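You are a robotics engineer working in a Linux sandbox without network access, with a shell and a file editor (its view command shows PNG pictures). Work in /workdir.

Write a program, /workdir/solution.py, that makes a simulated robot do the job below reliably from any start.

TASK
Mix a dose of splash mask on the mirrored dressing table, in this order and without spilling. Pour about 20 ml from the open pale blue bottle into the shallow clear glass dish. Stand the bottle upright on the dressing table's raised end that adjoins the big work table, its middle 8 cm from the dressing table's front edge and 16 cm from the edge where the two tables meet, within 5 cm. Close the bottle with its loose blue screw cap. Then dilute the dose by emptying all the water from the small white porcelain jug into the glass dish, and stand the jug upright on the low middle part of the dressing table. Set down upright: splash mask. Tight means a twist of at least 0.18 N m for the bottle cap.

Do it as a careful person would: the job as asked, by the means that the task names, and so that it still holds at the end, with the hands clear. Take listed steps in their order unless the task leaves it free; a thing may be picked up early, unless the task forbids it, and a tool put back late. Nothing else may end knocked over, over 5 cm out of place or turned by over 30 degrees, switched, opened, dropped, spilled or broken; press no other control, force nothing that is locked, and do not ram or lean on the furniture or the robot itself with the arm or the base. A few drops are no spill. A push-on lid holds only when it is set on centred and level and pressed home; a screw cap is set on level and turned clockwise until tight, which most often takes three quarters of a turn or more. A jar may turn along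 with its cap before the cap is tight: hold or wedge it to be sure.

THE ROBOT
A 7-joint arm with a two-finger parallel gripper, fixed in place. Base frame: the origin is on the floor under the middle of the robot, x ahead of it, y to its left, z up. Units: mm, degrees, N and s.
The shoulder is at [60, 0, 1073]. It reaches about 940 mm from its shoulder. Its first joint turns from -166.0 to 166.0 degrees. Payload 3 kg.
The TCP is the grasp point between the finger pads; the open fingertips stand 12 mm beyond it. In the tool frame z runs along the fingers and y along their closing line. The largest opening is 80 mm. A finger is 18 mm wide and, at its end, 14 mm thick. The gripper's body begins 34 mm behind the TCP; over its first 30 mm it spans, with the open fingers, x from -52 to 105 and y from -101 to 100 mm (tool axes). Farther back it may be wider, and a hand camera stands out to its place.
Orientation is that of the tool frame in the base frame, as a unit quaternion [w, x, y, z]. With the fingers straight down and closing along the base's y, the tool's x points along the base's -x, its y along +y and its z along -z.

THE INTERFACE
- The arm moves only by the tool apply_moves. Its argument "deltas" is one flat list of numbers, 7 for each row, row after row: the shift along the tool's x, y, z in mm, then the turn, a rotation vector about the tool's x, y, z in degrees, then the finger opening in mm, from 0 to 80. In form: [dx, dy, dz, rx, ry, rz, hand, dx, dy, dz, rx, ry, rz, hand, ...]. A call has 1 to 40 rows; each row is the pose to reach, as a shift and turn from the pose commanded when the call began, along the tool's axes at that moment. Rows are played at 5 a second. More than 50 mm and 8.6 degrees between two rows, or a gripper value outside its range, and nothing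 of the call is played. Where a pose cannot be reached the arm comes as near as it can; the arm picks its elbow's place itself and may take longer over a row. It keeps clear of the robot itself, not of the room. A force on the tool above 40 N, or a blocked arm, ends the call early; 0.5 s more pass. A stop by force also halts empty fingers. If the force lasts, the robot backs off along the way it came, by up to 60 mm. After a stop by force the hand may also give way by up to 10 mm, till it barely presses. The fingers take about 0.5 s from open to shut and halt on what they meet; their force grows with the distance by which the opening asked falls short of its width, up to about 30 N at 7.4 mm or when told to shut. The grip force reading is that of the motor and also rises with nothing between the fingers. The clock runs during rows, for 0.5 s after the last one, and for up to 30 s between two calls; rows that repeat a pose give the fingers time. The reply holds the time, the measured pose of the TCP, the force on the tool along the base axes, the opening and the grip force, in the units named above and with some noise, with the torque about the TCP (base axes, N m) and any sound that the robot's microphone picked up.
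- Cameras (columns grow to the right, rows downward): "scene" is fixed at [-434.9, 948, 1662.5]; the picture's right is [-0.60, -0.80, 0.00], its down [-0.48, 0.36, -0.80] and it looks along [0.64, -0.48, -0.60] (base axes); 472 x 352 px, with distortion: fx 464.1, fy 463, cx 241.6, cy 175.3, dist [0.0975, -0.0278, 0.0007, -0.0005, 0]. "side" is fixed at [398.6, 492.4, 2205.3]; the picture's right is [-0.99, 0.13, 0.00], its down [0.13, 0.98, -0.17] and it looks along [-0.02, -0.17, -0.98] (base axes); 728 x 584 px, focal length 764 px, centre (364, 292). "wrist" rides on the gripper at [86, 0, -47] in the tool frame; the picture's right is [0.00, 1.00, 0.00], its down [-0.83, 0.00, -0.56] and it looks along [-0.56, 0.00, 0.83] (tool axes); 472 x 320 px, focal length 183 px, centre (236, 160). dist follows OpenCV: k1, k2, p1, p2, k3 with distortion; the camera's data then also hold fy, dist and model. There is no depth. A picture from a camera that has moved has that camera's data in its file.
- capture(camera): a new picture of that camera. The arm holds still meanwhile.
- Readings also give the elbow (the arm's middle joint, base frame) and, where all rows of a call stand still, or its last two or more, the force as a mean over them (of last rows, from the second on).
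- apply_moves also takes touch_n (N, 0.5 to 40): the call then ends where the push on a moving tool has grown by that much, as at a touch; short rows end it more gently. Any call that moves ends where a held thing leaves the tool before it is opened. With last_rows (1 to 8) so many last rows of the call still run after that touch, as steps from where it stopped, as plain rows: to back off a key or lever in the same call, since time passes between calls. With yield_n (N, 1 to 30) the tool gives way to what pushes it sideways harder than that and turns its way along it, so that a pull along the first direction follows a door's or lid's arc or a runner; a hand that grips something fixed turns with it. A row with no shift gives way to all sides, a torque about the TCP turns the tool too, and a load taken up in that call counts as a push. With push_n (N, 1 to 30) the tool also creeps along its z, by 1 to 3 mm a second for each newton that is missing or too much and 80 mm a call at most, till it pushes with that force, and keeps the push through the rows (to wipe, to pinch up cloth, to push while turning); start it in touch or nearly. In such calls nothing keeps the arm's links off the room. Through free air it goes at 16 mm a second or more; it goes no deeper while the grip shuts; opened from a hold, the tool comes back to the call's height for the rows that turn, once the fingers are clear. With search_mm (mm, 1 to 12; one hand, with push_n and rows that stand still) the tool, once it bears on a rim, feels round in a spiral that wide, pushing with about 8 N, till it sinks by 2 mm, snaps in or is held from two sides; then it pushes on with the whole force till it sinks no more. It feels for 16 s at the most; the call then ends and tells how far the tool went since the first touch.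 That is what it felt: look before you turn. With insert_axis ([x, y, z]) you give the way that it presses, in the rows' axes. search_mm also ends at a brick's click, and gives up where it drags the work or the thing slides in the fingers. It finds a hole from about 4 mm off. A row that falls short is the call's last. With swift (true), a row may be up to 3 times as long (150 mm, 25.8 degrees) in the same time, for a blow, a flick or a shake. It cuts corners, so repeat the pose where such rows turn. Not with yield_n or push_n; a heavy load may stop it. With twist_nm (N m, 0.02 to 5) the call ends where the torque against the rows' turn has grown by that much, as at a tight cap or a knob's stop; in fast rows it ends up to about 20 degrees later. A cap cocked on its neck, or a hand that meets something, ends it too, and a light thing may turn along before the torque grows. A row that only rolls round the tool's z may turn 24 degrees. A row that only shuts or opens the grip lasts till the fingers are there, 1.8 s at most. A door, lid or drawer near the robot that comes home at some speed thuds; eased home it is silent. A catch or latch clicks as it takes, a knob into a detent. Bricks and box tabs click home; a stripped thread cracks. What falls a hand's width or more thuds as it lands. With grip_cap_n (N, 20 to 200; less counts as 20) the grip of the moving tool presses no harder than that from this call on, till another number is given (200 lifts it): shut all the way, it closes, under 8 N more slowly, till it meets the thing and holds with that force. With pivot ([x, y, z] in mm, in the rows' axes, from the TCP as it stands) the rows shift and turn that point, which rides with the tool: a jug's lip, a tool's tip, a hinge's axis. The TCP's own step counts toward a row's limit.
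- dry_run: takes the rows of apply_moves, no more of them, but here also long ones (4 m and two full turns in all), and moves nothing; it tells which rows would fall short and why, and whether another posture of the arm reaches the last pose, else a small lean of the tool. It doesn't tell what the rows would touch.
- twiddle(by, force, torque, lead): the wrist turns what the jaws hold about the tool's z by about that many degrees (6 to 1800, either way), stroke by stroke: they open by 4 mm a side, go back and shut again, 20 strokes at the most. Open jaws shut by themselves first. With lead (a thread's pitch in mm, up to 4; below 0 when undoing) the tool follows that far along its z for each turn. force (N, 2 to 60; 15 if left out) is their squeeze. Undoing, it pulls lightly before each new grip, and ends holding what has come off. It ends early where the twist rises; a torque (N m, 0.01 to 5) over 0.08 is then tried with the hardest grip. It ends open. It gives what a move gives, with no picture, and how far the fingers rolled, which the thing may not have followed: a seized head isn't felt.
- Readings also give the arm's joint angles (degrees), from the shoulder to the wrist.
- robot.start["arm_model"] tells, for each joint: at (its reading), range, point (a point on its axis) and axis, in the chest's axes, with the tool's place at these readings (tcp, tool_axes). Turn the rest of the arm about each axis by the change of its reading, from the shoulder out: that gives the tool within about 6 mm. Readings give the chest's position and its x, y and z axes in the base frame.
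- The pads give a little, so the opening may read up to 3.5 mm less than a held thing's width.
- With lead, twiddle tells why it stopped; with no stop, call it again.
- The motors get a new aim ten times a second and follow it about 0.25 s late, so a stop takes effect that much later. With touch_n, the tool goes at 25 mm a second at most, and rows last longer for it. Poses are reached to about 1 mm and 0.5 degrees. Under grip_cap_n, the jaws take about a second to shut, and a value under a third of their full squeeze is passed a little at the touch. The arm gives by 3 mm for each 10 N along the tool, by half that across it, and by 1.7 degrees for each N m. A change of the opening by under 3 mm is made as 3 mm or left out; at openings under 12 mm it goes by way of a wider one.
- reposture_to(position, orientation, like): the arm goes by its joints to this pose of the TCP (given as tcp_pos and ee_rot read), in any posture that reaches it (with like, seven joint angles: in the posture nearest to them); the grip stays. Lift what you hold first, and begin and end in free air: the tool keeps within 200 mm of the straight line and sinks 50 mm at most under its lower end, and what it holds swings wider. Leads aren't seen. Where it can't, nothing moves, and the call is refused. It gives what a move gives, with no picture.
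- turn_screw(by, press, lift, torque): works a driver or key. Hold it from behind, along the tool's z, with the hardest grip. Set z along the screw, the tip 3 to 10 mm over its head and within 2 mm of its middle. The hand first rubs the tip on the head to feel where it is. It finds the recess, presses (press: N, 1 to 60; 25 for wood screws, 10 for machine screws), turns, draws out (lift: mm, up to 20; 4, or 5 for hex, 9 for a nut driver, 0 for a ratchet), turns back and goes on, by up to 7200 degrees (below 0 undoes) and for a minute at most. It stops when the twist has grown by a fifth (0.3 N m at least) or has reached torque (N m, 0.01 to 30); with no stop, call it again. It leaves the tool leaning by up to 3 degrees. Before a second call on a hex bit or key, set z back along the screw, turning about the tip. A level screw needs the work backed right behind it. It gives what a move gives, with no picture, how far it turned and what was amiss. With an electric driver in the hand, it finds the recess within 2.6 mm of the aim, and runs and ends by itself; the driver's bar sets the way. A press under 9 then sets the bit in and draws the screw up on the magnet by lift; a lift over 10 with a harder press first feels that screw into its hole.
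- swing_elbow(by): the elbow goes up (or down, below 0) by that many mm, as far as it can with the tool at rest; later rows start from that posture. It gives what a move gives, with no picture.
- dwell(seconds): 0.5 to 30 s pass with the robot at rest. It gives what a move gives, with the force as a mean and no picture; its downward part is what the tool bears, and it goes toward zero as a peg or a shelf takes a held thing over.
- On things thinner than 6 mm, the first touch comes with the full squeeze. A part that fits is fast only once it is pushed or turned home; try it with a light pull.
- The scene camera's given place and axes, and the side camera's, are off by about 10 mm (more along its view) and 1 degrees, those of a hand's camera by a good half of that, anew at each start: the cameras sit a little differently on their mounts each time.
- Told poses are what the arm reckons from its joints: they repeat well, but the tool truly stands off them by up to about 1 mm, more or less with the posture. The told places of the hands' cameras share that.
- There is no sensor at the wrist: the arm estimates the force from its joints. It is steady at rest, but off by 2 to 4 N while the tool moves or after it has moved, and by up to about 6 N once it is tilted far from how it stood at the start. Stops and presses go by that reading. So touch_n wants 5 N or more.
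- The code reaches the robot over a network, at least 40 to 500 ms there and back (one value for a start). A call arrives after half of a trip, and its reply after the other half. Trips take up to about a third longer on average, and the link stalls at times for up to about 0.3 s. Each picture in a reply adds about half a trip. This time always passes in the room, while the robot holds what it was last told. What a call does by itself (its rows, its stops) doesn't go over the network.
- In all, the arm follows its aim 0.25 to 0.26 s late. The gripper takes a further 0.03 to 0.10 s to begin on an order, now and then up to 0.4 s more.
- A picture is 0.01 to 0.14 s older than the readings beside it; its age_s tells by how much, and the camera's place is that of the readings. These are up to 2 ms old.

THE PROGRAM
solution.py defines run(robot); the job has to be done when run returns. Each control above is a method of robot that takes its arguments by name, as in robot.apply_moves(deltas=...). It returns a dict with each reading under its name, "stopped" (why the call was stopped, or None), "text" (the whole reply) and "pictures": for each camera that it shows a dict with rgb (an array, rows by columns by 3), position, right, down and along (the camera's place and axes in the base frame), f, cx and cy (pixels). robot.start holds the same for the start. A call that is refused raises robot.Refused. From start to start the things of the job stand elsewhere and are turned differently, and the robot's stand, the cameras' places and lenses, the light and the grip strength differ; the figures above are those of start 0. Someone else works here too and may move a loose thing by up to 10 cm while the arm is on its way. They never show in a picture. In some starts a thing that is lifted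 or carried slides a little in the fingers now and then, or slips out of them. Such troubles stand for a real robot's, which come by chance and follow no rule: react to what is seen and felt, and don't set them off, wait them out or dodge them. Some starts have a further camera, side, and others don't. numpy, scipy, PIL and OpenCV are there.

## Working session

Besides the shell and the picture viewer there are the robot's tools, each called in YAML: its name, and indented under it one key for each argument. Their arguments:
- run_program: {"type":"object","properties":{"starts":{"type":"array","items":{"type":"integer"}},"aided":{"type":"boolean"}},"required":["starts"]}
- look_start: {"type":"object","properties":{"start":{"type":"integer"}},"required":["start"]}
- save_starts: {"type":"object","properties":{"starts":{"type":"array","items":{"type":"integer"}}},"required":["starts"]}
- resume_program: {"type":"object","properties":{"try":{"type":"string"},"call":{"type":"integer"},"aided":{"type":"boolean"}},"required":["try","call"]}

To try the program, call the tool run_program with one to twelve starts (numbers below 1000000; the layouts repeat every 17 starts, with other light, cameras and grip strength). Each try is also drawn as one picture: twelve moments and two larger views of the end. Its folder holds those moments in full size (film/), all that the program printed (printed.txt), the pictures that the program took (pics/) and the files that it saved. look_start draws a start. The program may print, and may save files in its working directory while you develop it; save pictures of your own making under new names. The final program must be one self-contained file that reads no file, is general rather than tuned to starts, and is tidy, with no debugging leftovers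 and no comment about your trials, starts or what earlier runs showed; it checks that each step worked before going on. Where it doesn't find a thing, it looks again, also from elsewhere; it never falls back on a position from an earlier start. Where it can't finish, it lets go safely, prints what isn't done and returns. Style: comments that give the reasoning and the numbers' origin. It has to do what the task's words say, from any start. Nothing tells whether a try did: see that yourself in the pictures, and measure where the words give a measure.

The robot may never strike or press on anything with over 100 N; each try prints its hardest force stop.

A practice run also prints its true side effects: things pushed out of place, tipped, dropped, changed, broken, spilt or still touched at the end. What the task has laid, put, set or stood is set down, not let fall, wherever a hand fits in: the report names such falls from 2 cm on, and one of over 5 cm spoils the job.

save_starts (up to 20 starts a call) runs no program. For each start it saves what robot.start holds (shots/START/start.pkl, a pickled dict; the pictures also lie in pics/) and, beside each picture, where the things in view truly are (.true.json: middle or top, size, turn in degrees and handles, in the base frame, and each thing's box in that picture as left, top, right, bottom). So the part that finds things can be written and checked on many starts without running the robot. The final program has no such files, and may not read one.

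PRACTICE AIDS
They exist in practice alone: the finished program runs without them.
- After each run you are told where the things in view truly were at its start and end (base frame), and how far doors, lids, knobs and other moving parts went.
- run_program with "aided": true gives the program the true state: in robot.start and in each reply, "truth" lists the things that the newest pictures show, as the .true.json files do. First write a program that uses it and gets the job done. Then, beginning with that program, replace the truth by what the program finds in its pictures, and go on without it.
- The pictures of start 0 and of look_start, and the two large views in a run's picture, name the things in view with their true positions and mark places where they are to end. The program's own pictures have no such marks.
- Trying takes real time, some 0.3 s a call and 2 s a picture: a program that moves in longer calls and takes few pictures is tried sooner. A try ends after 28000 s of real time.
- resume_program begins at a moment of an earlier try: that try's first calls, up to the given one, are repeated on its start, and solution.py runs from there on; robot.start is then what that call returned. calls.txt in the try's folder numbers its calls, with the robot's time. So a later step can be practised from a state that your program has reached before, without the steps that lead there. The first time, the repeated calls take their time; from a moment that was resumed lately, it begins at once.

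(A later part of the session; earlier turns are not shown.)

View /workdir/v/a.png

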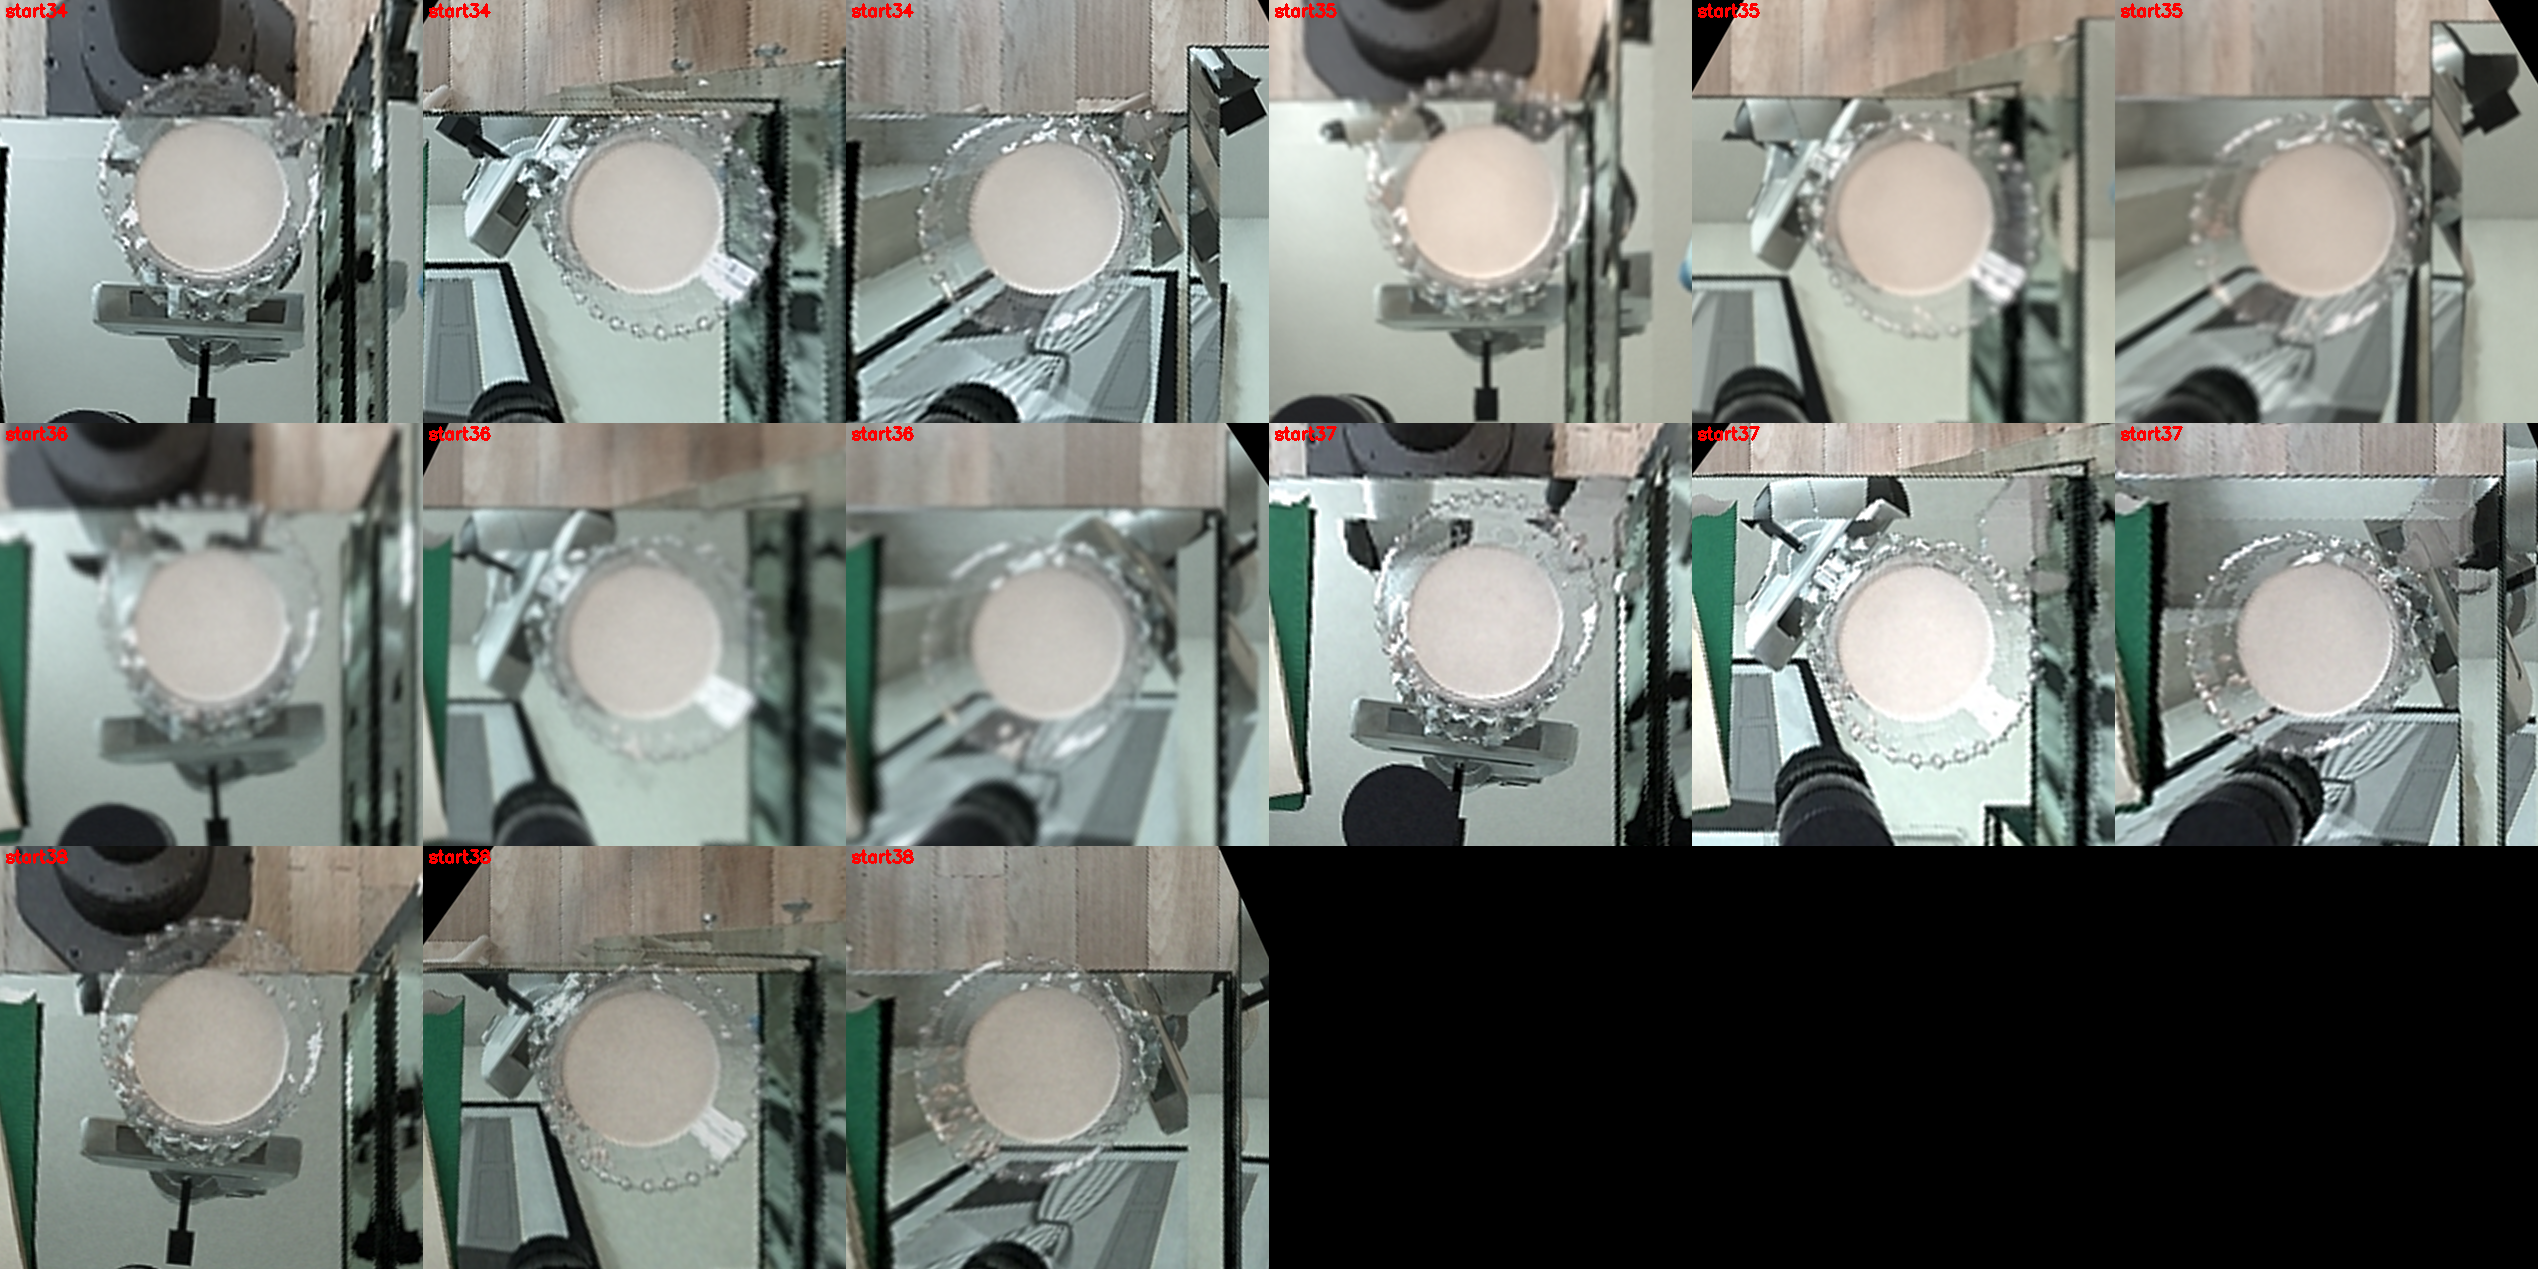

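run_program:
  starts: [16,39,40,41,42,43,44,45,46,47,48,49]
  aided: true

```text
start 16: the program ran to its end; ended at 407 s after 225 calls; force stops 0; side effects: none; picture: runs/034_start16/film.png
truly, at the start (base frame, mm): splash mask bottle middle [281.0, 706.0, 867.0], turned 153.0 degrees; crystal dish middle [358.0, 468.0, 770.0], turned 107.0 degrees; dressing table book end top [247.0, 601.0, 800.0], turned -135.0 degrees; small porcelain jug middle [640.0, 202.0, 795.0], turned -135.0 degrees; dressing table top top [629.0, 375.0, 754.0], turned -135.0 degrees; bottle cap middle [205.0, 629.0, 815.0], turned -135.0 degrees; bamboo stirrer middle [57.0, 707.0, 803.0], turned 48.0 degrees; mask brush middle [10.0, 739.0, 804.0], turned 41.0 degrees
truly, at the end (base frame, mm): splash mask bottle middle [270.0, 572.0, 867.0], turned 138.0 degrees; crystal dish middle [358.0, 468.0, 770.0], turned 107.0 degrees; dressing table book end top [247.0, 601.0, 800.0], turned -135.0 degrees; small porcelain jug middle [640.0, 202.0, 795.0], turned -135.0 degrees; dressing table top top [629.0, 375.0, 754.0], turned -135.0 degrees; bottle cap middle [207.0, 632.0, 815.0], turned -135.0 degrees; jar lid middle [352.0, 660.0, 829.0], turned -45.0 degrees; jar lid middle [159.0, 781.0, 839.0], turned -45.0 degrees; small glass jar middle [352.0, 660.0, 816.0], turned -45.0 degrees; clay mask jar middle [159.0, 781.0, 821.0], turned -45.0 degrees; bamboo stirrer middle [57.0, 707.0, 803.0], turned 48.0 degrees; dressing table top left drawer middle [290.0, 640.0, 689.0], slid to 0.0 (shut 0.0, open 273.0); mask brush middle [10.0, 739.0, 804.0], turned 41.0 degrees; green hardback book middle [412.0, 770.0, 852.0], turned -135.0 degrees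; black hardback book middle [422.0, 761.0, 878.0], turned -135.0 degrees; white paperback book middle [406.0, 769.0, 809.0], turned -134.0 degrees
truly, parts that move: dressing table top right drawer slides from 0 (shut) to 273 (open) mm: 0 at the start, 0 to 0 on the way, 0 at the end; dressing table wide drawer slides from 0 (shut) to 257 (open) mm: 0 at the start, 0 to 0 on the way, 0 at the end; floss case lid turns from 0 (shut) to 115 (open) degrees: -0 at the start, -0 to -0 on the way, -0 at the end; book cover turns from 0 (shut) to 175 (open) degrees: -0 at the start, -0 to -0 on the way, -0 at the end; dressing table top left drawer slides from 0 (shut) to 273 (open) mm: 0 at the start, 0 to 0 on the way, 0 at the end
poured 20 ml
trouble with putting the cap on: the cap has slid too far in the fingers
trouble with putting the cap on: the cap has slid too far in the fingers
trouble with putting the cap on: the cap has slid too far in the fingers
trouble with putting the cap on: the cap has slid too far in the fingers
not done: putting the cap on, screwing it tight, emptying the jug, standing the jug, the last check

start 39: the program ran to its end; ended at 597 s after 367 calls; force stops 4, the hardest at 40 N; side effects: none; picture: runs/034_start39/film.png
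truly, at the start (base frame, mm): splash mask bottle middle [348.0, 716.0, 867.0], turned 55.0 degrees; crystal dish middle [353.0, 566.0, 770.0], turned -135.0 degrees; dressing table book end top [212.0, 707.0, 800.0], turned -135.0 degrees; small porcelain jug middle [685.0, 223.0, 795.0], turned 134.0 degrees; dressing table top top [594.0, 481.0, 754.0], turned -135.0 degrees; bottle cap middle [170.0, 735.0, 815.0], turned -135.0 degrees
truly, at the end (base frame, mm): splash mask bottle middle [236.0, 683.0, 867.0], turned -167.0 degrees; crystal dish middle [353.0, 566.0, 770.0], turned -135.0 degrees; dressing table book end top [212.0, 707.0, 800.0], turned -135.0 degrees; small porcelain jug middle [580.0, 330.0, 795.0], turned -34.0 degrees; dressing table top top [594.0, 481.0, 754.0], turned -135.0 degrees; bottle cap middle [236.0, 683.0, 932.0], turned -41.0 degrees; jar lid middle [316.0, 766.0, 829.0], turned -45.0 degrees; small glass jar middle [316.0, 766.0, 816.0], turned -45.0 degrees; book cover middle [387.0, 868.0, 886.0], turned to -0.0 degrees (shut 0.0, open 175.0); black hardback book middle [386.0, 867.0, 878.0], turned -135.0 degrees; green hardback book middle [376.0, 877.0, 852.0], turned -135.0 degrees; jar lid middle [124.0, 887.0, 839.0], turned -45.0 degrees; gold bead bracelet middle [485.0, 730.0, 839.0], turned -95.0 degrees; beige paperback book middle [376.0, 878.0, 825.0], turned -135.0 degrees; clay mask jar middle [124.0, 887.0, 821.0], turned -45.0 degrees; white paperback book middle [371.0, 876.0, 809.0], turned -134.0 degrees
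truly, parts that move: dressing table top right drawer slides from 0 (shut) to 273 (open) mm: 0 at the start, 0 to 0 on the way, 0 at the end; dressing table wide drawer slides from 0 (shut) to 257 (open) mm: 0 at the start, 0 to 0 on the way, 0 at the end; floss case lid turns from 0 (shut) to 115 (open) degrees: -0 at the start, -0 to -0 on the way, -0 at the end; book cover turns from 0 (shut) to 175 (open) degrees: -0 at the start, -0 to -0 on the way, -0 at the end; dressing table top left drawer slides from 0 (shut) to 273 (open) mm: 0 at the start, 0 to 0 on the way, 0 at the end; jewelry box top drawer slides from 0 (shut) to 95 (open) mm: 0 at the start, 0 to 0 on the way, 0 at the end; dressing table second right drawer slides from 0 (shut) to 273 (open) mm: 0 at the start, 0 to 0 on the way, 0 at the end
poured 22 ml
done

start 40: the program ran to its end; ended at 592 s after 339 calls; force stops 2, the hardest at 41 N; side effects: none; picture: runs/034_start40/film.png
truly, at the start (base frame, mm): splash mask bottle middle [247.0, 720.0, 867.0], turned -138.0 degrees; crystal dish middle [353.0, 495.0, 770.0], turned -135.0 degrees; dressing table book end top [212.0, 636.0, 800.0], turned -135.0 degrees; small porcelain jug middle [605.0, 237.0, 795.0], turned -135.0 degrees; dressing table top top [594.0, 410.0, 754.0], turned -135.0 degrees; bottle cap middle [170.0, 665.0, 815.0], turned -135.0 degrees; jar lid middle [316.0, 696.0, 829.0], turned -45.0 degrees; small glass jar middle [316.0, 696.0, 816.0], turned -45.0 degrees; bamboo stirrer middle [21.0, 743.0, 803.0], turned 48.0 degrees
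truly, at the end (base frame, mm): splash mask bottle middle [237.0, 604.0, 867.0], turned 7.0 degrees; crystal dish middle [353.0, 495.0, 770.0], turned -135.0 degrees; dressing table book end top [212.0, 636.0, 800.0], turned -135.0 degrees; small porcelain jug middle [582.0, 256.0, 795.0], turned -35.0 degrees; dressing table top top [594.0, 410.0, 754.0], turned -135.0 degrees; bottle cap middle [237.0, 604.0, 932.0], turned -37.0 degrees; jar lid middle [316.0, 696.0, 829.0], turned -45.0 degrees; small glass jar middle [316.0, 696.0, 816.0], turned -45.0 degrees; book cover middle [387.0, 797.0, 886.0], turned to -0.0 degrees (shut 0.0, open 175.0); black hardback book middle [387.0, 796.0, 878.0], turned -135.0 degrees; green hardback book middle [376.0, 806.0, 852.0], turned -135.0 degrees; jar lid middle [124.0, 817.0, 839.0], turned -45.0 degrees; gold bead bracelet middle [485.0, 659.0, 839.0], turned -95.0 degrees; beige paperback book middle [376.0, 807.0, 825.0], turned -135.0 degrees; clay mask jar middle [124.0, 817.0, 821.0], turned -45.0 degrees; white paperback book middle [371.0, 805.0, 809.0], turned -134.0 degrees
truly, parts that move: dressing table top right drawer slides from 0 (shut) to 273 (open) mm: 0 at the start, 0 to 0 on the way, 0 at the end; dressing table wide drawer slides from 0 (shut) to 257 (open) mm: 0 at the start, 0 to 0 on the way, 0 at the end; floss case lid turns from 0 (shut) to 115 (open) degrees: -0 at the start, -0 to -0 on the way, -0 at the end; book cover turns from 0 (shut) to 175 (open) degrees: -0 at the start, -0 to -0 on the way, -0 at the end; dressing table top left drawer slides from 0 (shut) to 273 (open) mm: 0 at the start, 0 to 0 on the way, 0 at the end; jewelry box top drawer slides from 0 (shut) to 95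 (open) mm: 0 at the start, 0 to 0 on the way, 0 at the end
poured 19 ml
done

start 41: the program ran to its end; ended at 499 s after 312 calls; force stops 0; side effects: none; picture: runs/034_start41/film.png
truly, at the start (base frame, mm): splash mask bottle middle [217.0, 749.0, 867.0], turned 121.0 degrees; crystal dish middle [300.0, 545.0, 770.0], turned 123.0 degrees; dressing table book end top [177.0, 672.0, 800.0], turned -135.0 degrees; small porcelain jug middle [580.0, 245.0, 795.0], turned -41.0 degrees; dressing table top top [559.0, 446.0, 754.0], turned -135.0 degrees; bottle cap middle [134.0, 700.0, 815.0], turned -135.0 degrees; bamboo stirrer middle [-14.0, 778.0, 803.0], turned 48.0 degrees; jar lid middle [281.0, 731.0, 829.0], turned -45.0 degrees
truly, at the end (base frame, mm): splash mask bottle middle [202.0, 642.0, 867.0], turned -88.0 degrees; crystal dish middle [300.0, 545.0, 770.0], turned 123.0 degrees; dressing table book end top [177.0, 672.0, 800.0], turned -135.0 degrees; small porcelain jug middle [546.0, 293.0, 795.0], turned -36.0 degrees; dressing table top top [559.0, 446.0, 754.0], turned -135.0 degrees; bottle cap middle [202.0, 642.0, 932.0], turned -31.0 degrees; jar lid middle [281.0, 731.0, 829.0], turned -45.0 degrees; small glass jar middle [281.0, 731.0, 816.0], turned -45.0 degrees; book cover middle [352.0, 832.0, 886.0], turned to -0.0 degrees (shut 0.0, open 175.0); black hardback book middle [351.0, 832.0, 878.0], turned -135.0 degrees; green hardback book middle [341.0, 841.0, 852.0], turned -135.0 degrees; jar lid middle [88.0, 852.0, 839.0], turned -45.0 degrees; gold bead bracelet middle [450.0, 694.0, 839.0], turned -95.0 degrees; beige paperback book middle [341.0, 842.0, 825.0], turned -135.0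 degrees; clay mask jar middle [88.0, 852.0, 821.0], turned -45.0 degrees; white paperback book middle [335.0, 840.0, 809.0], turned -134.0 degrees
truly, parts that move: dressing table top right drawer slides from 0 (shut) to 273 (open) mm: 0 at the start, 0 to 0 on the way, 0 at the end; dressing table wide drawer slides from 0 (shut) to 257 (open) mm: 0 at the start, 0 to 0 on the way, 0 at the end; floss case lid turns from 0 (shut) to 115 (open) degrees: -0 at the start, -0 to -0 on the way, -0 at the end; book cover turns from 0 (shut) to 175 (open) degrees: -0 at the start, -0 to -0 on the way, -0 at the end; dressing table top left drawer slides from 0 (shut) to 273 (open) mm: 0 at the start, 0 to 0 on the way, 0 at the end
poured 22 ml
done

start 42: the program ran to its end; ended at 509 s after 351 calls; force stops 3, the hardest at 40 N; side effects: none; picture: runs/034_start42/film.png
truly, at the start (base frame, mm): splash mask bottle middle [685.0, 230.0, 867.0], turned -150.0 degrees; crystal dish middle [605.0, 72.0, 770.0], turned -92.0 degrees; dressing table book end top [600.0, 300.0, 800.0], turned 180.0 degrees; small porcelain jug middle [684.0, -393.0, 795.0], turned 39.0 degrees; dressing table top top [710.0, -130.0, 754.0], turned 180.0 degrees; torn mask sachet middle [620.0, -45.0, 758.0], its own corners [[690.0, -110.0, 757.0], [694.0, 15.0, 757.0], [553.0, 19.0, 760.0], [547.0, -105.0, 759.0]], 100% lying open; used backing paper middle [644.0, -49.0, 763.0], its own corners [[581.0, -7.0, 764.0], [595.0, -5.0, 764.0], [633.0, -101.0, 765.0], [618.0, -103.0, 761.0]], 58% lying open; torn-off sachet strip middle [657.0, -164.0, 754.0], its own corners [[704.0, -144.0, 754.0], [599.0, -162.0, 754.0], [597.0, -185.0, 754.0],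 [720.0, -163.0, 754.0]], 100% lying open; flower stopper middle [791.0, -34.0, 851.0], turned -128.0 degrees; jar lid middle [699.0, 60.0, 774.0], turned -90.0 degrees; black jar middle [699.0, 60.0, 766.0], turned -90.0 degrees; floss case lid middle [758.0, 17.0, 783.0], turned to -0.0 degrees (shut 0.0, open 115.0)
truly, at the end (base frame, mm): splash mask bottle middle [596.0, 258.0, 867.0], turned -7.0 degrees; crystal dish middle [605.0, 72.0, 770.0], turned -92.0 degrees; dressing table book end top [600.0, 300.0, 800.0], turned 180.0 degrees; small porcelain jug middle [592.0, -229.0, 795.0], turned -82.0 degrees; dressing table top top [710.0, -130.0, 754.0], turned 180.0 degrees; bottle cap middle [596.0, 258.0, 932.0], turned -85.0 degrees; jar lid middle [716.0, 268.0, 829.0], turned -90.0 degrees; small glass jar middle [716.0, 268.0, 816.0], turned -90.0 degrees; book cover middle [838.0, 289.0, 886.0], turned to -0.0 degrees (shut 0.0, open 175.0); black hardback book middle [836.0, 289.0, 878.0], turned 180.0 degrees; green hardback book middle [836.0, 303.0, 852.0], turned -180.0 degrees; jar lid middle [665.0, 490.0, 839.0], turned -90.0 degrees; gold bead bracelet middle [809.0, 123.0, 839.0], turned -140.0 degrees; beige paperback book middle [837.0, 304.0, 825.0], turned 179.0 degrees; clay mask jar middle [665.0, 490.0, 821.0], turned -90.0 degrees; white paperback book middle [832.0, 306.0, 809.0], turned -179.0 degrees
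truly, parts that move: floss case lid turns from 0 (shut) to 115 (open) degrees: -0 at the start, -0 to -0 on the way, -0 at the end; dressing table top right drawer slides from 0 (shut) to 273 (open) mm: 0 at the start, 0 to 0 on the way, 0 at the end; dressing table wide drawer slides from 0 (shut) to 257 (open) mm: 0 at the start, 0 to 0 on the way, 0 at the end; book cover turns from 0 (shut) to 175 (open) degrees: -0 at the start, -0 to -0 on the way, -0 at the end; dressing table top left drawer slides from 0 (shut) to 273 (open) mm: 0 at the start, 0 to 0 on the way, 0 at the end; jewelry box top drawer slides from 0 (shut) to 95 (open) mm: 0 at the start, 0 to 0 on the way, 0 at the end; dressing table second right drawer slides from 0 (shut) to 273 (open) mm: 0 at the start, 0 to 0 on the way, 0 at the end
poured 20 ml
done

start 43: the program ran to its end; ended at 493 s after 321 calls; force stops 0; side effects: none; picture: runs/034_start43/film.png
truly, at the start (base frame, mm): splash mask bottle middle [235.0, 727.0, 867.0], turned -136.0 degrees; crystal dish middle [353.0, 495.0, 770.0], turned -135.0 degrees; dressing table book end top [212.0, 636.0, 800.0], turned -135.0 degrees; small porcelain jug middle [609.0, 215.0, 795.0], turned 128.0 degrees; dressing table top top [594.0, 410.0, 754.0], turned -135.0 degrees; bottle cap middle [170.0, 665.0, 815.0], turned -135.0 degrees
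truly, at the end (base frame, mm): splash mask bottle middle [238.0, 609.0, 867.0], turned 15.0 degrees; crystal dish middle [353.0, 495.0, 770.0], turned -135.0 degrees; dressing table book end top [212.0, 636.0, 800.0], turned -135.0 degrees; small porcelain jug middle [582.0, 261.0, 795.0], turned -37.0 degrees; dressing table top top [594.0, 410.0, 754.0], turned -135.0 degrees; bottle cap middle [238.0, 609.0, 932.0], turned -30.0 degrees; jar lid middle [316.0, 696.0, 829.0], turned -45.0 degrees; small glass jar middle [316.0, 696.0, 816.0], turned -45.0 degrees; book cover middle [387.0, 797.0, 886.0], turned to -0.0 degrees (shut 0.0, open 175.0); black hardback book middle [387.0, 796.0, 878.0], turned -135.0 degrees; green hardback book middle [376.0, 806.0, 852.0], turned -135.0 degrees; jar lid middle [124.0, 817.0, 839.0], turned -45.0 degrees; gold bead bracelet middle [485.0, 659.0, 839.0], turned -95.0 degrees; beige paperback book middle [376.0, 807.0, 825.0], turned -135.0 degrees; clay mask jar middle [124.0, 817.0, 821.0], turned -45.0 degrees; white paperback book middle [371.0, 805.0, 809.0], turned -134.0 degrees
truly, parts that move: dressing table top right drawer slides from 0 (shut) to 273 (open) mm: 0 at the start, 0 to 0 on the way, 0 at the end; floss case lid turns from 0 (shut) to 115 (open) degrees: -0 at the start, -0 to -0 on the way, -0 at the end; book cover turns from 0 (shut) to 175 (open) degrees: -0 at the start, -0 to -0 on the way, -0 at the end; dressing table top left drawer slides from 0 (shut) to 273 (open) mm: 0 at the start, 0 to 0 on the way, 0 at the end; jewelry box top drawer slides from 0 (shut) to 95 (open) mm: 0 at the start, 0 to 0 on the way, 0 at the end; dressing table wide drawer slides from 0 (shut) to 257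 (open) mm: 0 at the start, 0 to 0 on the way, 0 at the end
poured 20 ml
done

start 44: the program ran to its end; ended at 589 s after 318 calls; force stops 1, the hardest at 41 N; side effects: none; picture: runs/034_start44/film.png
truly, at the start (base frame, mm): splash mask bottle middle [322.0, 647.0, 867.0], turned -105.0 degrees; crystal dish middle [353.0, 495.0, 770.0], turned -135.0 degrees; dressing table book end top [212.0, 636.0, 800.0], turned -135.0 degrees; small porcelain jug middle [611.0, 214.0, 795.0], turned 140.0 degrees; dressing table top top [594.0, 410.0, 754.0], turned -135.0 degrees; jar lid middle [451.0, 537.0, 774.0], turned -45.0 degrees; flower stopper middle [583.0, 535.0, 851.0], turned -83.0 degrees; gold beaded ring middle [515.0, 603.0, 837.0], turned -135.0 degrees; purple stone middle [548.0, 643.0, 888.0], turned -111.0 degrees; torn mask sachet middle [470.0, 407.0, 758.0], its own corners [[565.0, 410.0, 757.0], [480.0, 501.0, 757.0], [377.0, 404.0, 760.0], [461.0, 313.0, 759.0]], 100% lying open; used backing paper middle [490.0, 421.0, 763.0], its own corners [[416.0, 406.0, 764.0], [424.0, 417.0, 764.0], [518.0, 376.0, 765.0], [509.0, 364.0, 761.0]], 58% lying open; jar lid middle [316.0, 696.0, 829.0], turned -45.0 degrees; black jar middle [451.0, 537.0, 766.0], turned -45.0 degrees; gold bead bracelet middle [485.0, 659.0, 839.0], turned -95.0 degrees; small glass jar middle [316.0, 696.0, 816.0], turned -45.0 degrees; bottle cap middle [170.0, 665.0, 815.0], turned -135.0 degrees
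truly, at the end (base frame, mm): splash mask bottle middle [235.0, 605.0, 867.0], turned 45.0 degrees; crystal dish middle [353.0, 495.0, 770.0], turned -135.0 degrees; dressing table book end top [212.0, 636.0, 800.0], turned -135.0 degrees; small porcelain jug middle [576.0, 255.0, 795.0], turned -37.0 degrees; dressing table top top [594.0, 410.0, 754.0], turned -135.0 degrees; bottle cap middle [235.0, 605.0, 932.0], turned -33.0 degrees; jar lid middle [316.0, 696.0, 829.0], turned -45.0 degrees; small glass jar middle [316.0, 696.0, 816.0], turned -45.0 degrees; book cover middle [387.0, 797.0, 886.0], turned to -0.0 degrees (shut 0.0, open 175.0); black hardback book middle [387.0, 796.0, 878.0], turned -135.0 degrees; green hardback book middle [376.0, 806.0, 852.0], turned -135.0 degrees; jar lid middle [124.0, 817.0, 839.0], turned -45.0 degrees; gold bead bracelet middle [485.0, 659.0, 839.0], turned -95.0 degrees; beige paperback book middle [376.0, 807.0, 825.0], turned -135.0 degrees; clay mask jar middle [124.0, 817.0, 821.0], turned -45.0 degrees; white paperback book middle [371.0, 805.0, 809.0], turned -134.0 degrees
truly, parts that move: dressing table top right drawer slides from 0 (shut) to 273 (open) mm: 0 at the start, 0 to 0 on the way, 0 at the end; floss case lid turns from 0 (shut) to 115 (open) degrees: -0 at the start, -0 to -0 on the way, -0 at the end; book cover turns from 0 (shut) to 175 (open) degrees: -0 at the start, -0 to -0 on the way, -0 at the end; dressing table top left drawer slides from 0 (shut) to 273 (open) mm: 0 at the start, 0 to 0 on the way, 0 at the end; jewelry box top drawer slides from 0 (shut) to 95 (open) mm: 0 at the start, 0 to 0 on the way, 0 at the end; dressing table wide drawer slides from 0 (shut) to 257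 (open) mm: 0 at the start, 0 to 0 on the way, 0 at the end
poured 22 ml
done

start 45: the program ran to its end; ended at 615 s after 347 calls; force stops 1, the hardest at 40 N; side effects: none; picture: runs/034_start45/film.png
truly, at the start (base frame, mm): splash mask bottle middle [357.0, 683.0, 867.0], turned -105.0 degrees; crystal dish middle [384.0, 514.0, 770.0], turned 60.0 degrees; dressing table book end top [247.0, 672.0, 800.0], turned -135.0 degrees; small porcelain jug middle [689.0, 374.0, 795.0], turned 58.0 degrees; dressing table top top [629.0, 445.0, 754.0], turned -135.0 degrees
truly, at the end (base frame, mm): splash mask bottle middle [269.0, 644.0, 867.0], turned 37.0 degrees; crystal dish middle [384.0, 514.0, 770.0], turned 60.0 degrees; dressing table book end top [247.0, 672.0, 800.0], turned -135.0 degrees; small porcelain jug middle [616.0, 296.0, 795.0], turned -36.0 degrees; dressing table top top [629.0, 445.0, 754.0], turned -135.0 degrees; bottle cap middle [269.0, 644.0, 932.0], turned -34.0 degrees; jar lid middle [352.0, 731.0, 829.0], turned -45.0 degrees; small glass jar middle [352.0, 731.0, 816.0], turned -45.0 degrees; book cover middle [423.0, 832.0, 886.0], turned to -0.0 degrees (shut 0.0, open 175.0); black hardback book middle [422.0, 831.0, 878.0], turned -135.0 degrees; green hardback book middle [412.0, 841.0, 852.0], turned -135.0 degrees; jar lid middle [159.0, 852.0, 839.0], turned -45.0 degrees; beige paperback book middle [412.0, 842.0, 825.0], turned -136.0 degrees; gold bead bracelet middle [520.0, 694.0, 839.0], turned -95.0 degrees; clay mask jar middle [159.0, 852.0, 821.0], turned -45.0 degrees; white paperback book middle [406.0, 840.0, 809.0], turned -134.0 degrees
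truly, parts that move: dressing table top right drawer slides from 0 (shut) to 273 (open) mm: 0 at the start, 0 to 0 on the way, 0 at the end; dressing table wide drawer slides from 0 (shut) to 257 (open) mm: 0 at the start, 0 to 0 on the way, 0 at the end; floss case lid turns from 0 (shut) to 115 (open) degrees: -0 at the start, -0 to -0 on the way, -0 at the end; book cover turns from 0 (shut) to 175 (open) degrees: -0 at the start, -0 to -0 on the way, -0 at the end; dressing table top left drawer slides from 0 (shut) to 273 (open) mm: 0 at the start, 0 to 0 on the way, 0 at the end; jewelry box top drawer slides from 0 (shut) to 95 (open) mm: 0 at the start, 0 to 0 on the way, 0 at the end
poured 20 ml
done

start 46: the program ran to its end; ended at 493 s after 350 calls; force stops 2, the hardest at 40 N; side effects: none; picture: runs/034_start46/film.png
truly, at the start (base frame, mm): splash mask bottle middle [322.0, 647.0, 867.0], turned -105.0 degrees; crystal dish middle [361.0, 492.0, 770.0], turned -124.0 degrees; dressing table book end top [212.0, 636.0, 800.0], turned -135.0 degrees; small porcelain jug middle [642.0, 184.0, 795.0], turned 137.0 degrees; dressing table top top [594.0, 410.0, 754.0], turned -135.0 degrees; bottle cap middle [170.0, 665.0, 815.0], turned -135.0 degrees; jar lid middle [316.0, 696.0, 829.0], turned -45.0 degrees; small glass jar middle [316.0, 696.0, 816.0], turned -45.0 degrees; jar lid middle [451.0, 537.0, 774.0], turned -45.0 degrees; gold beaded ring middle [515.0, 603.0, 837.0], turned -135.0 degrees; black jar middle [451.0, 537.0, 766.0], turned -45.0 degrees; torn mask sachet middle [470.0, 407.0, 758.0], its own corners [[565.0, 410.0, 757.0], [480.0, 501.0, 757.0], [377.0, 404.0, 760.0], [461.0,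 313.0, 759.0]], 100% lying open; gold bead bracelet middle [485.0, 659.0, 839.0], turned -95.0 degrees; used backing paper middle [490.0, 421.0, 763.0], its own corners [[416.0, 406.0, 764.0], [424.0, 417.0, 764.0], [518.0, 376.0, 765.0], [509.0, 364.0, 761.0]], 58% lying open; purple stone middle [548.0, 643.0, 888.0], turned -111.0 degrees; flower stopper middle [583.0, 535.0, 851.0], turned -83.0 degrees
truly, at the end (base frame, mm): splash mask bottle middle [237.0, 606.0, 867.0], turned 38.0 degrees; crystal dish middle [361.0, 492.0, 770.0], turned -124.0 degrees; dressing table book end top [212.0, 636.0, 800.0], turned -135.0 degrees; small porcelain jug middle [582.0, 256.0, 795.0], turned -35.0 degrees; dressing table top top [594.0, 410.0, 754.0], turned -135.0 degrees; bottle cap middle [237.0, 606.0, 932.0], turned -37.0 degrees; jar lid middle [316.0, 696.0, 829.0], turned -45.0 degrees; small glass jar middle [316.0, 696.0, 816.0], turned -45.0 degrees; book cover middle [387.0, 797.0, 886.0], turned to -0.0 degrees (shut 0.0, open 175.0); black hardback book middle [387.0, 796.0, 878.0], turned -135.0 degrees; green hardback book middle [376.0, 806.0, 852.0], turned -135.0 degrees; jar lid middle [124.0, 817.0, 839.0], turned -45.0 degrees; gold bead bracelet middle [485.0, 659.0, 839.0], turned -95.0 degrees; beige paperback book middle [376.0, 807.0, 825.0], turned -135.0 degrees; clay mask jar middle [124.0, 817.0, 821.0], turned -45.0 degrees; white paperback book middle [371.0, 805.0, 809.0], turned -134.0 degrees
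truly, parts that move: dressing table top right drawer slides from 0 (shut) to 273 (open) mm: 0 at the start, 0 to 0 on the way, 0 at the end; floss case lid turns from 0 (shut) to 115 (open) degrees: -0 at the start, -0 to -0 on the way, -0 at the end; book cover turns from 0 (shut) to 175 (open) degrees: -0 at the start, -0 to -0 on the way, -0 at the end; dressing table top left drawer slides from 0 (shut) to 273 (open) mm: 0 at the start, 0 to 0 on the way, 0 at the end; jewelry box top drawer slides from 0 (shut) to 95 (open) mm: 0 at the start, 0 to 0 on the way, 0 at the end; dressing table wide drawer slides from 0 (shut) to 257 (open) mm: 0 at the start, 0 to 0 on the way, 0 at the end
poured 21 ml
done

start 47: the program ran to its end; ended at 487 s after 351 calls; force stops 2, the hardest at 40 N; side effects: none; picture: runs/034_start47/film.png
truly, at the start (base frame, mm): splash mask bottle middle [393.0, 647.0, 867.0], turned -105.0 degrees; crystal dish middle [414.0, 485.0, 770.0], turned -81.0 degrees; dressing table book end top [283.0, 636.0, 800.0], turned -135.0 degrees; small porcelain jug middle [739.0, 158.0, 795.0], turned 49.0 degrees; dressing table top top [665.0, 410.0, 754.0], turned -135.0 degrees; bottle cap middle [240.0, 665.0, 815.0], turned -135.0 degrees; jar lid middle [387.0, 695.0, 829.0], turned -45.0 degrees; small glass jar middle [387.0, 695.0, 816.0], turned -45.0 degrees
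truly, at the end (base frame, mm): splash mask bottle middle [309.0, 611.0, 867.0], turned 40.0 degrees; crystal dish middle [414.0, 485.0, 770.0], turned -81.0 degrees; dressing table book end top [283.0, 636.0, 800.0], turned -135.0 degrees; small porcelain jug middle [652.0, 259.0, 795.0], turned -35.0 degrees; dressing table top top [665.0, 410.0, 754.0], turned -135.0 degrees; bottle cap middle [309.0, 611.0, 932.0], turned -36.0 degrees; jar lid middle [387.0, 695.0, 829.0], turned -45.0 degrees; small glass jar middle [387.0, 695.0, 816.0], turned -45.0 degrees; book cover middle [458.0, 797.0, 886.0], turned to -0.0 degrees (shut 0.0, open 175.0); black hardback book middle [457.0, 796.0, 878.0], turned -135.0 degrees; green hardback book middle [447.0, 806.0, 852.0], turned -135.0 degrees; jar lid middle [194.0, 817.0, 839.0], turned -45.0 degrees; gold bead bracelet middle [556.0, 659.0, 839.0], turned -95.0 degrees; beige paperback book middle [447.0, 807.0, 825.0], turned -136.0 degrees; clay mask jar middle [194.0, 817.0, 821.0], turned -45.0 degrees; white paperback book middle [442.0, 805.0, 809.0], turned -134.0 degrees
truly, parts that move: dressing table top right drawer slides from 0 (shut) to 273 (open) mm: 0 at the start, 0 to 0 on the way, 0 at the end; floss case lid turns from 0 (shut) to 115 (open) degrees: -0 at the start, -0 to -0 on the way, -0 at the end; book cover turns from 0 (shut) to 175 (open) degrees: -0 at the start, -0 to -0 on the way, -0 at the end; dressing table top left drawer slides from 0 (shut) to 273 (open) mm: 0 at the start, 0 to 0 on the way, 0 at the end; jewelry box top drawer slides from 0 (shut) to 95 (open) mm: 0 at the start, 0 to 0 on the way, 0 at the end; dressing table wide drawer slides from 0 (shut) to 257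 (open) mm: 0 at the start, 0 to 0 on the way, 0 at the end; dressing table second right drawer slides from 0 (shut) to 273 (open) mm: 0 at the start, 0 to 0 on the way, 0 at the end
poured 22 ml
done

start 48: the program ran to its end; ended at 509 s after 321 calls; force stops 0; side effects: none; picture: runs/034_start48/film.png
truly, at the start (base frame, mm): splash mask bottle middle [651.0, 202.0, 867.0], turned 12.0 degrees; crystal dish middle [537.0, 96.0, 770.0], turned -79.0 degrees; dressing table book end top [550.0, 300.0, 800.0], turned -180.0 degrees; small porcelain jug middle [524.0, -240.0, 795.0], turned -6.0 degrees; dressing table top top [660.0, -130.0, 754.0], turned -180.0 degrees; bottle cap middle [540.0, 350.0, 815.0], turned -180.0 degrees
truly, at the end (base frame, mm): splash mask bottle middle [544.0, 264.0, 867.0], turned 161.0 degrees; crystal dish middle [537.0, 96.0, 770.0], turned -79.0 degrees; dressing table book end top [550.0, 300.0, 800.0], turned -180.0 degrees; small porcelain jug middle [542.0, -230.0, 795.0], turned -82.0 degrees; dressing table top top [660.0, -130.0, 754.0], turned -180.0 degrees; bottle cap middle [544.0, 264.0, 932.0], turned -79.0 degrees; jar lid middle [666.0, 268.0, 829.0], turned -90.0 degrees; small glass jar middle [666.0, 268.0, 816.0], turned -90.0 degrees; book cover middle [788.0, 290.0, 886.0], turned to -0.0 degrees (shut 0.0, open 175.0); black hardback book middle [786.0, 290.0, 878.0], turned 180.0 degrees; jar lid middle [615.0, 490.0, 839.0], turned -90.0 degrees; green hardback book middle [786.0, 304.0, 852.0], turned -180.0 degrees; gold bead bracelet middle [759.0, 123.0, 839.0], turned -140.0 degrees; beige paperback book middle [787.0, 304.0, 825.0], turned 179.0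 degrees; clay mask jar middle [615.0, 490.0, 821.0], turned -90.0 degrees; white paperback book middle [781.0, 307.0, 809.0], turned -179.0 degrees
truly, parts that move: dressing table top right drawer slides from 0 (shut) to 273 (open) mm: 0 at the start, 0 to 0 on the way, 0 at the end; dressing table wide drawer slides from 0 (shut) to 257 (open) mm: 0 at the start, 0 to 0 on the way, 0 at the end; floss case lid turns from 0 (shut) to 115 (open) degrees: -0 at the start, -0 to -0 on the way, -0 at the end; book cover turns from 0 (shut) to 175 (open) degrees: -0 at the start, -0 to -0 on the way, -0 at the end; dressing table top left drawer slides from 0 (shut) to 273 (open) mm: 0 at the start, 0 to 0 on the way, 0 at the end; jewelry box top drawer slides from 0 (shut) to 95 (open) mm: 0 at the start, 0 to 0 on the way, 0 at the end
poured 24 ml
done

start 49: the program ran to its end; ended at 467 s after 317 calls; force stops 0; side effects: none; picture: runs/034_start49/film.png
truly, at the start (base frame, mm): splash mask bottle middle [322.0, 577.0, 867.0], turned -105.0 degrees; crystal dish middle [379.0, 407.0, 770.0], turned 141.0 degrees; dressing table book end top [212.0, 566.0, 800.0], turned -135.0 degrees; small porcelain jug middle [605.0, 167.0, 795.0], turned -135.0 degrees; dressing table top top [594.0, 340.0, 754.0], turned -135.0 degrees; bottle cap middle [170.0, 594.0, 815.0], turned -135.0 degrees; bamboo stirrer middle [21.0, 672.0, 803.0], turned 48.0 degrees; jar lid middle [316.0, 625.0, 829.0], turned -45.0 degrees; jar lid middle [124.0, 746.0, 839.0], turned -45.0 degrees; small glass jar middle [316.0, 625.0, 816.0], turned -45.0 degrees; mask brush middle [-25.0, 703.0, 804.0], turned 41.0 degrees; clay mask jar middle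 [124.0, 746.0, 821.0], turned -45.0 degrees
truly, at the end (base frame, mm): splash mask bottle middle [237.0, 534.0, 867.0], turned 45.0 degrees; crystal dish middle [379.0, 407.0, 770.0], turned 141.0 degrees; dressing table book end top [212.0, 566.0, 800.0], turned -135.0 degrees; small porcelain jug middle [581.0, 188.0, 795.0], turned -37.0 degrees; dressing table top top [594.0, 340.0, 754.0], turned -135.0 degrees; bottle cap middle [237.0, 534.0, 932.0], turned -34.0 degrees; jar lid middle [316.0, 625.0, 829.0], turned -45.0 degrees; small glass jar middle [316.0, 625.0, 816.0], turned -45.0 degrees; book cover middle [387.0, 726.0, 886.0], turned to -0.0 degrees (shut 0.0, open 175.0); black hardback book middle [387.0, 725.0, 878.0], turned -135.0 degrees; green hardback book middle [376.0, 735.0, 852.0], turned -135.0 degrees; jar lid middle [124.0, 746.0, 839.0], turned -45.0 degrees; gold bead bracelet middle [485.0, 588.0, 839.0], turned -95.0 degrees; beige paperback book middle [376.0, 736.0, 825.0], turned -135.0 degrees; clay mask jar middle [124.0, 746.0, 821.0], turned -45.0 degrees; white paperback book middle [371.0, 734.0, 809.0], turned -134.0 degrees
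truly, parts that move: dressing table top right drawer slides from 0 (shut) to 273 (open) mm: 0 at the start, 0 to 0 on the way, 0 at the end; dressing table wide drawer slides from 0 (shut) to 257 (open) mm: 0 at the start, 0 to 0 on the way, 0 at the end; floss case lid turns from 0 (shut) to 115 (open) degrees: -0 at the start, -0 to -0 on the way, -0 at the end; jewelry box top drawer slides from 0 (shut) to 95 (open) mm: 0 at the start, 0 to 0 on the way, 0 at the end; book cover turns from 0 (shut) to 175 (open) degrees: -0 at the start, -0 to -0 on the way, -0 at the end; dressing table top left drawer slides from 0 (shut) to 273 (open) mm: 0 at the start, 0 to 0 on the way, 0 at the end
poured 19 ml
done
```

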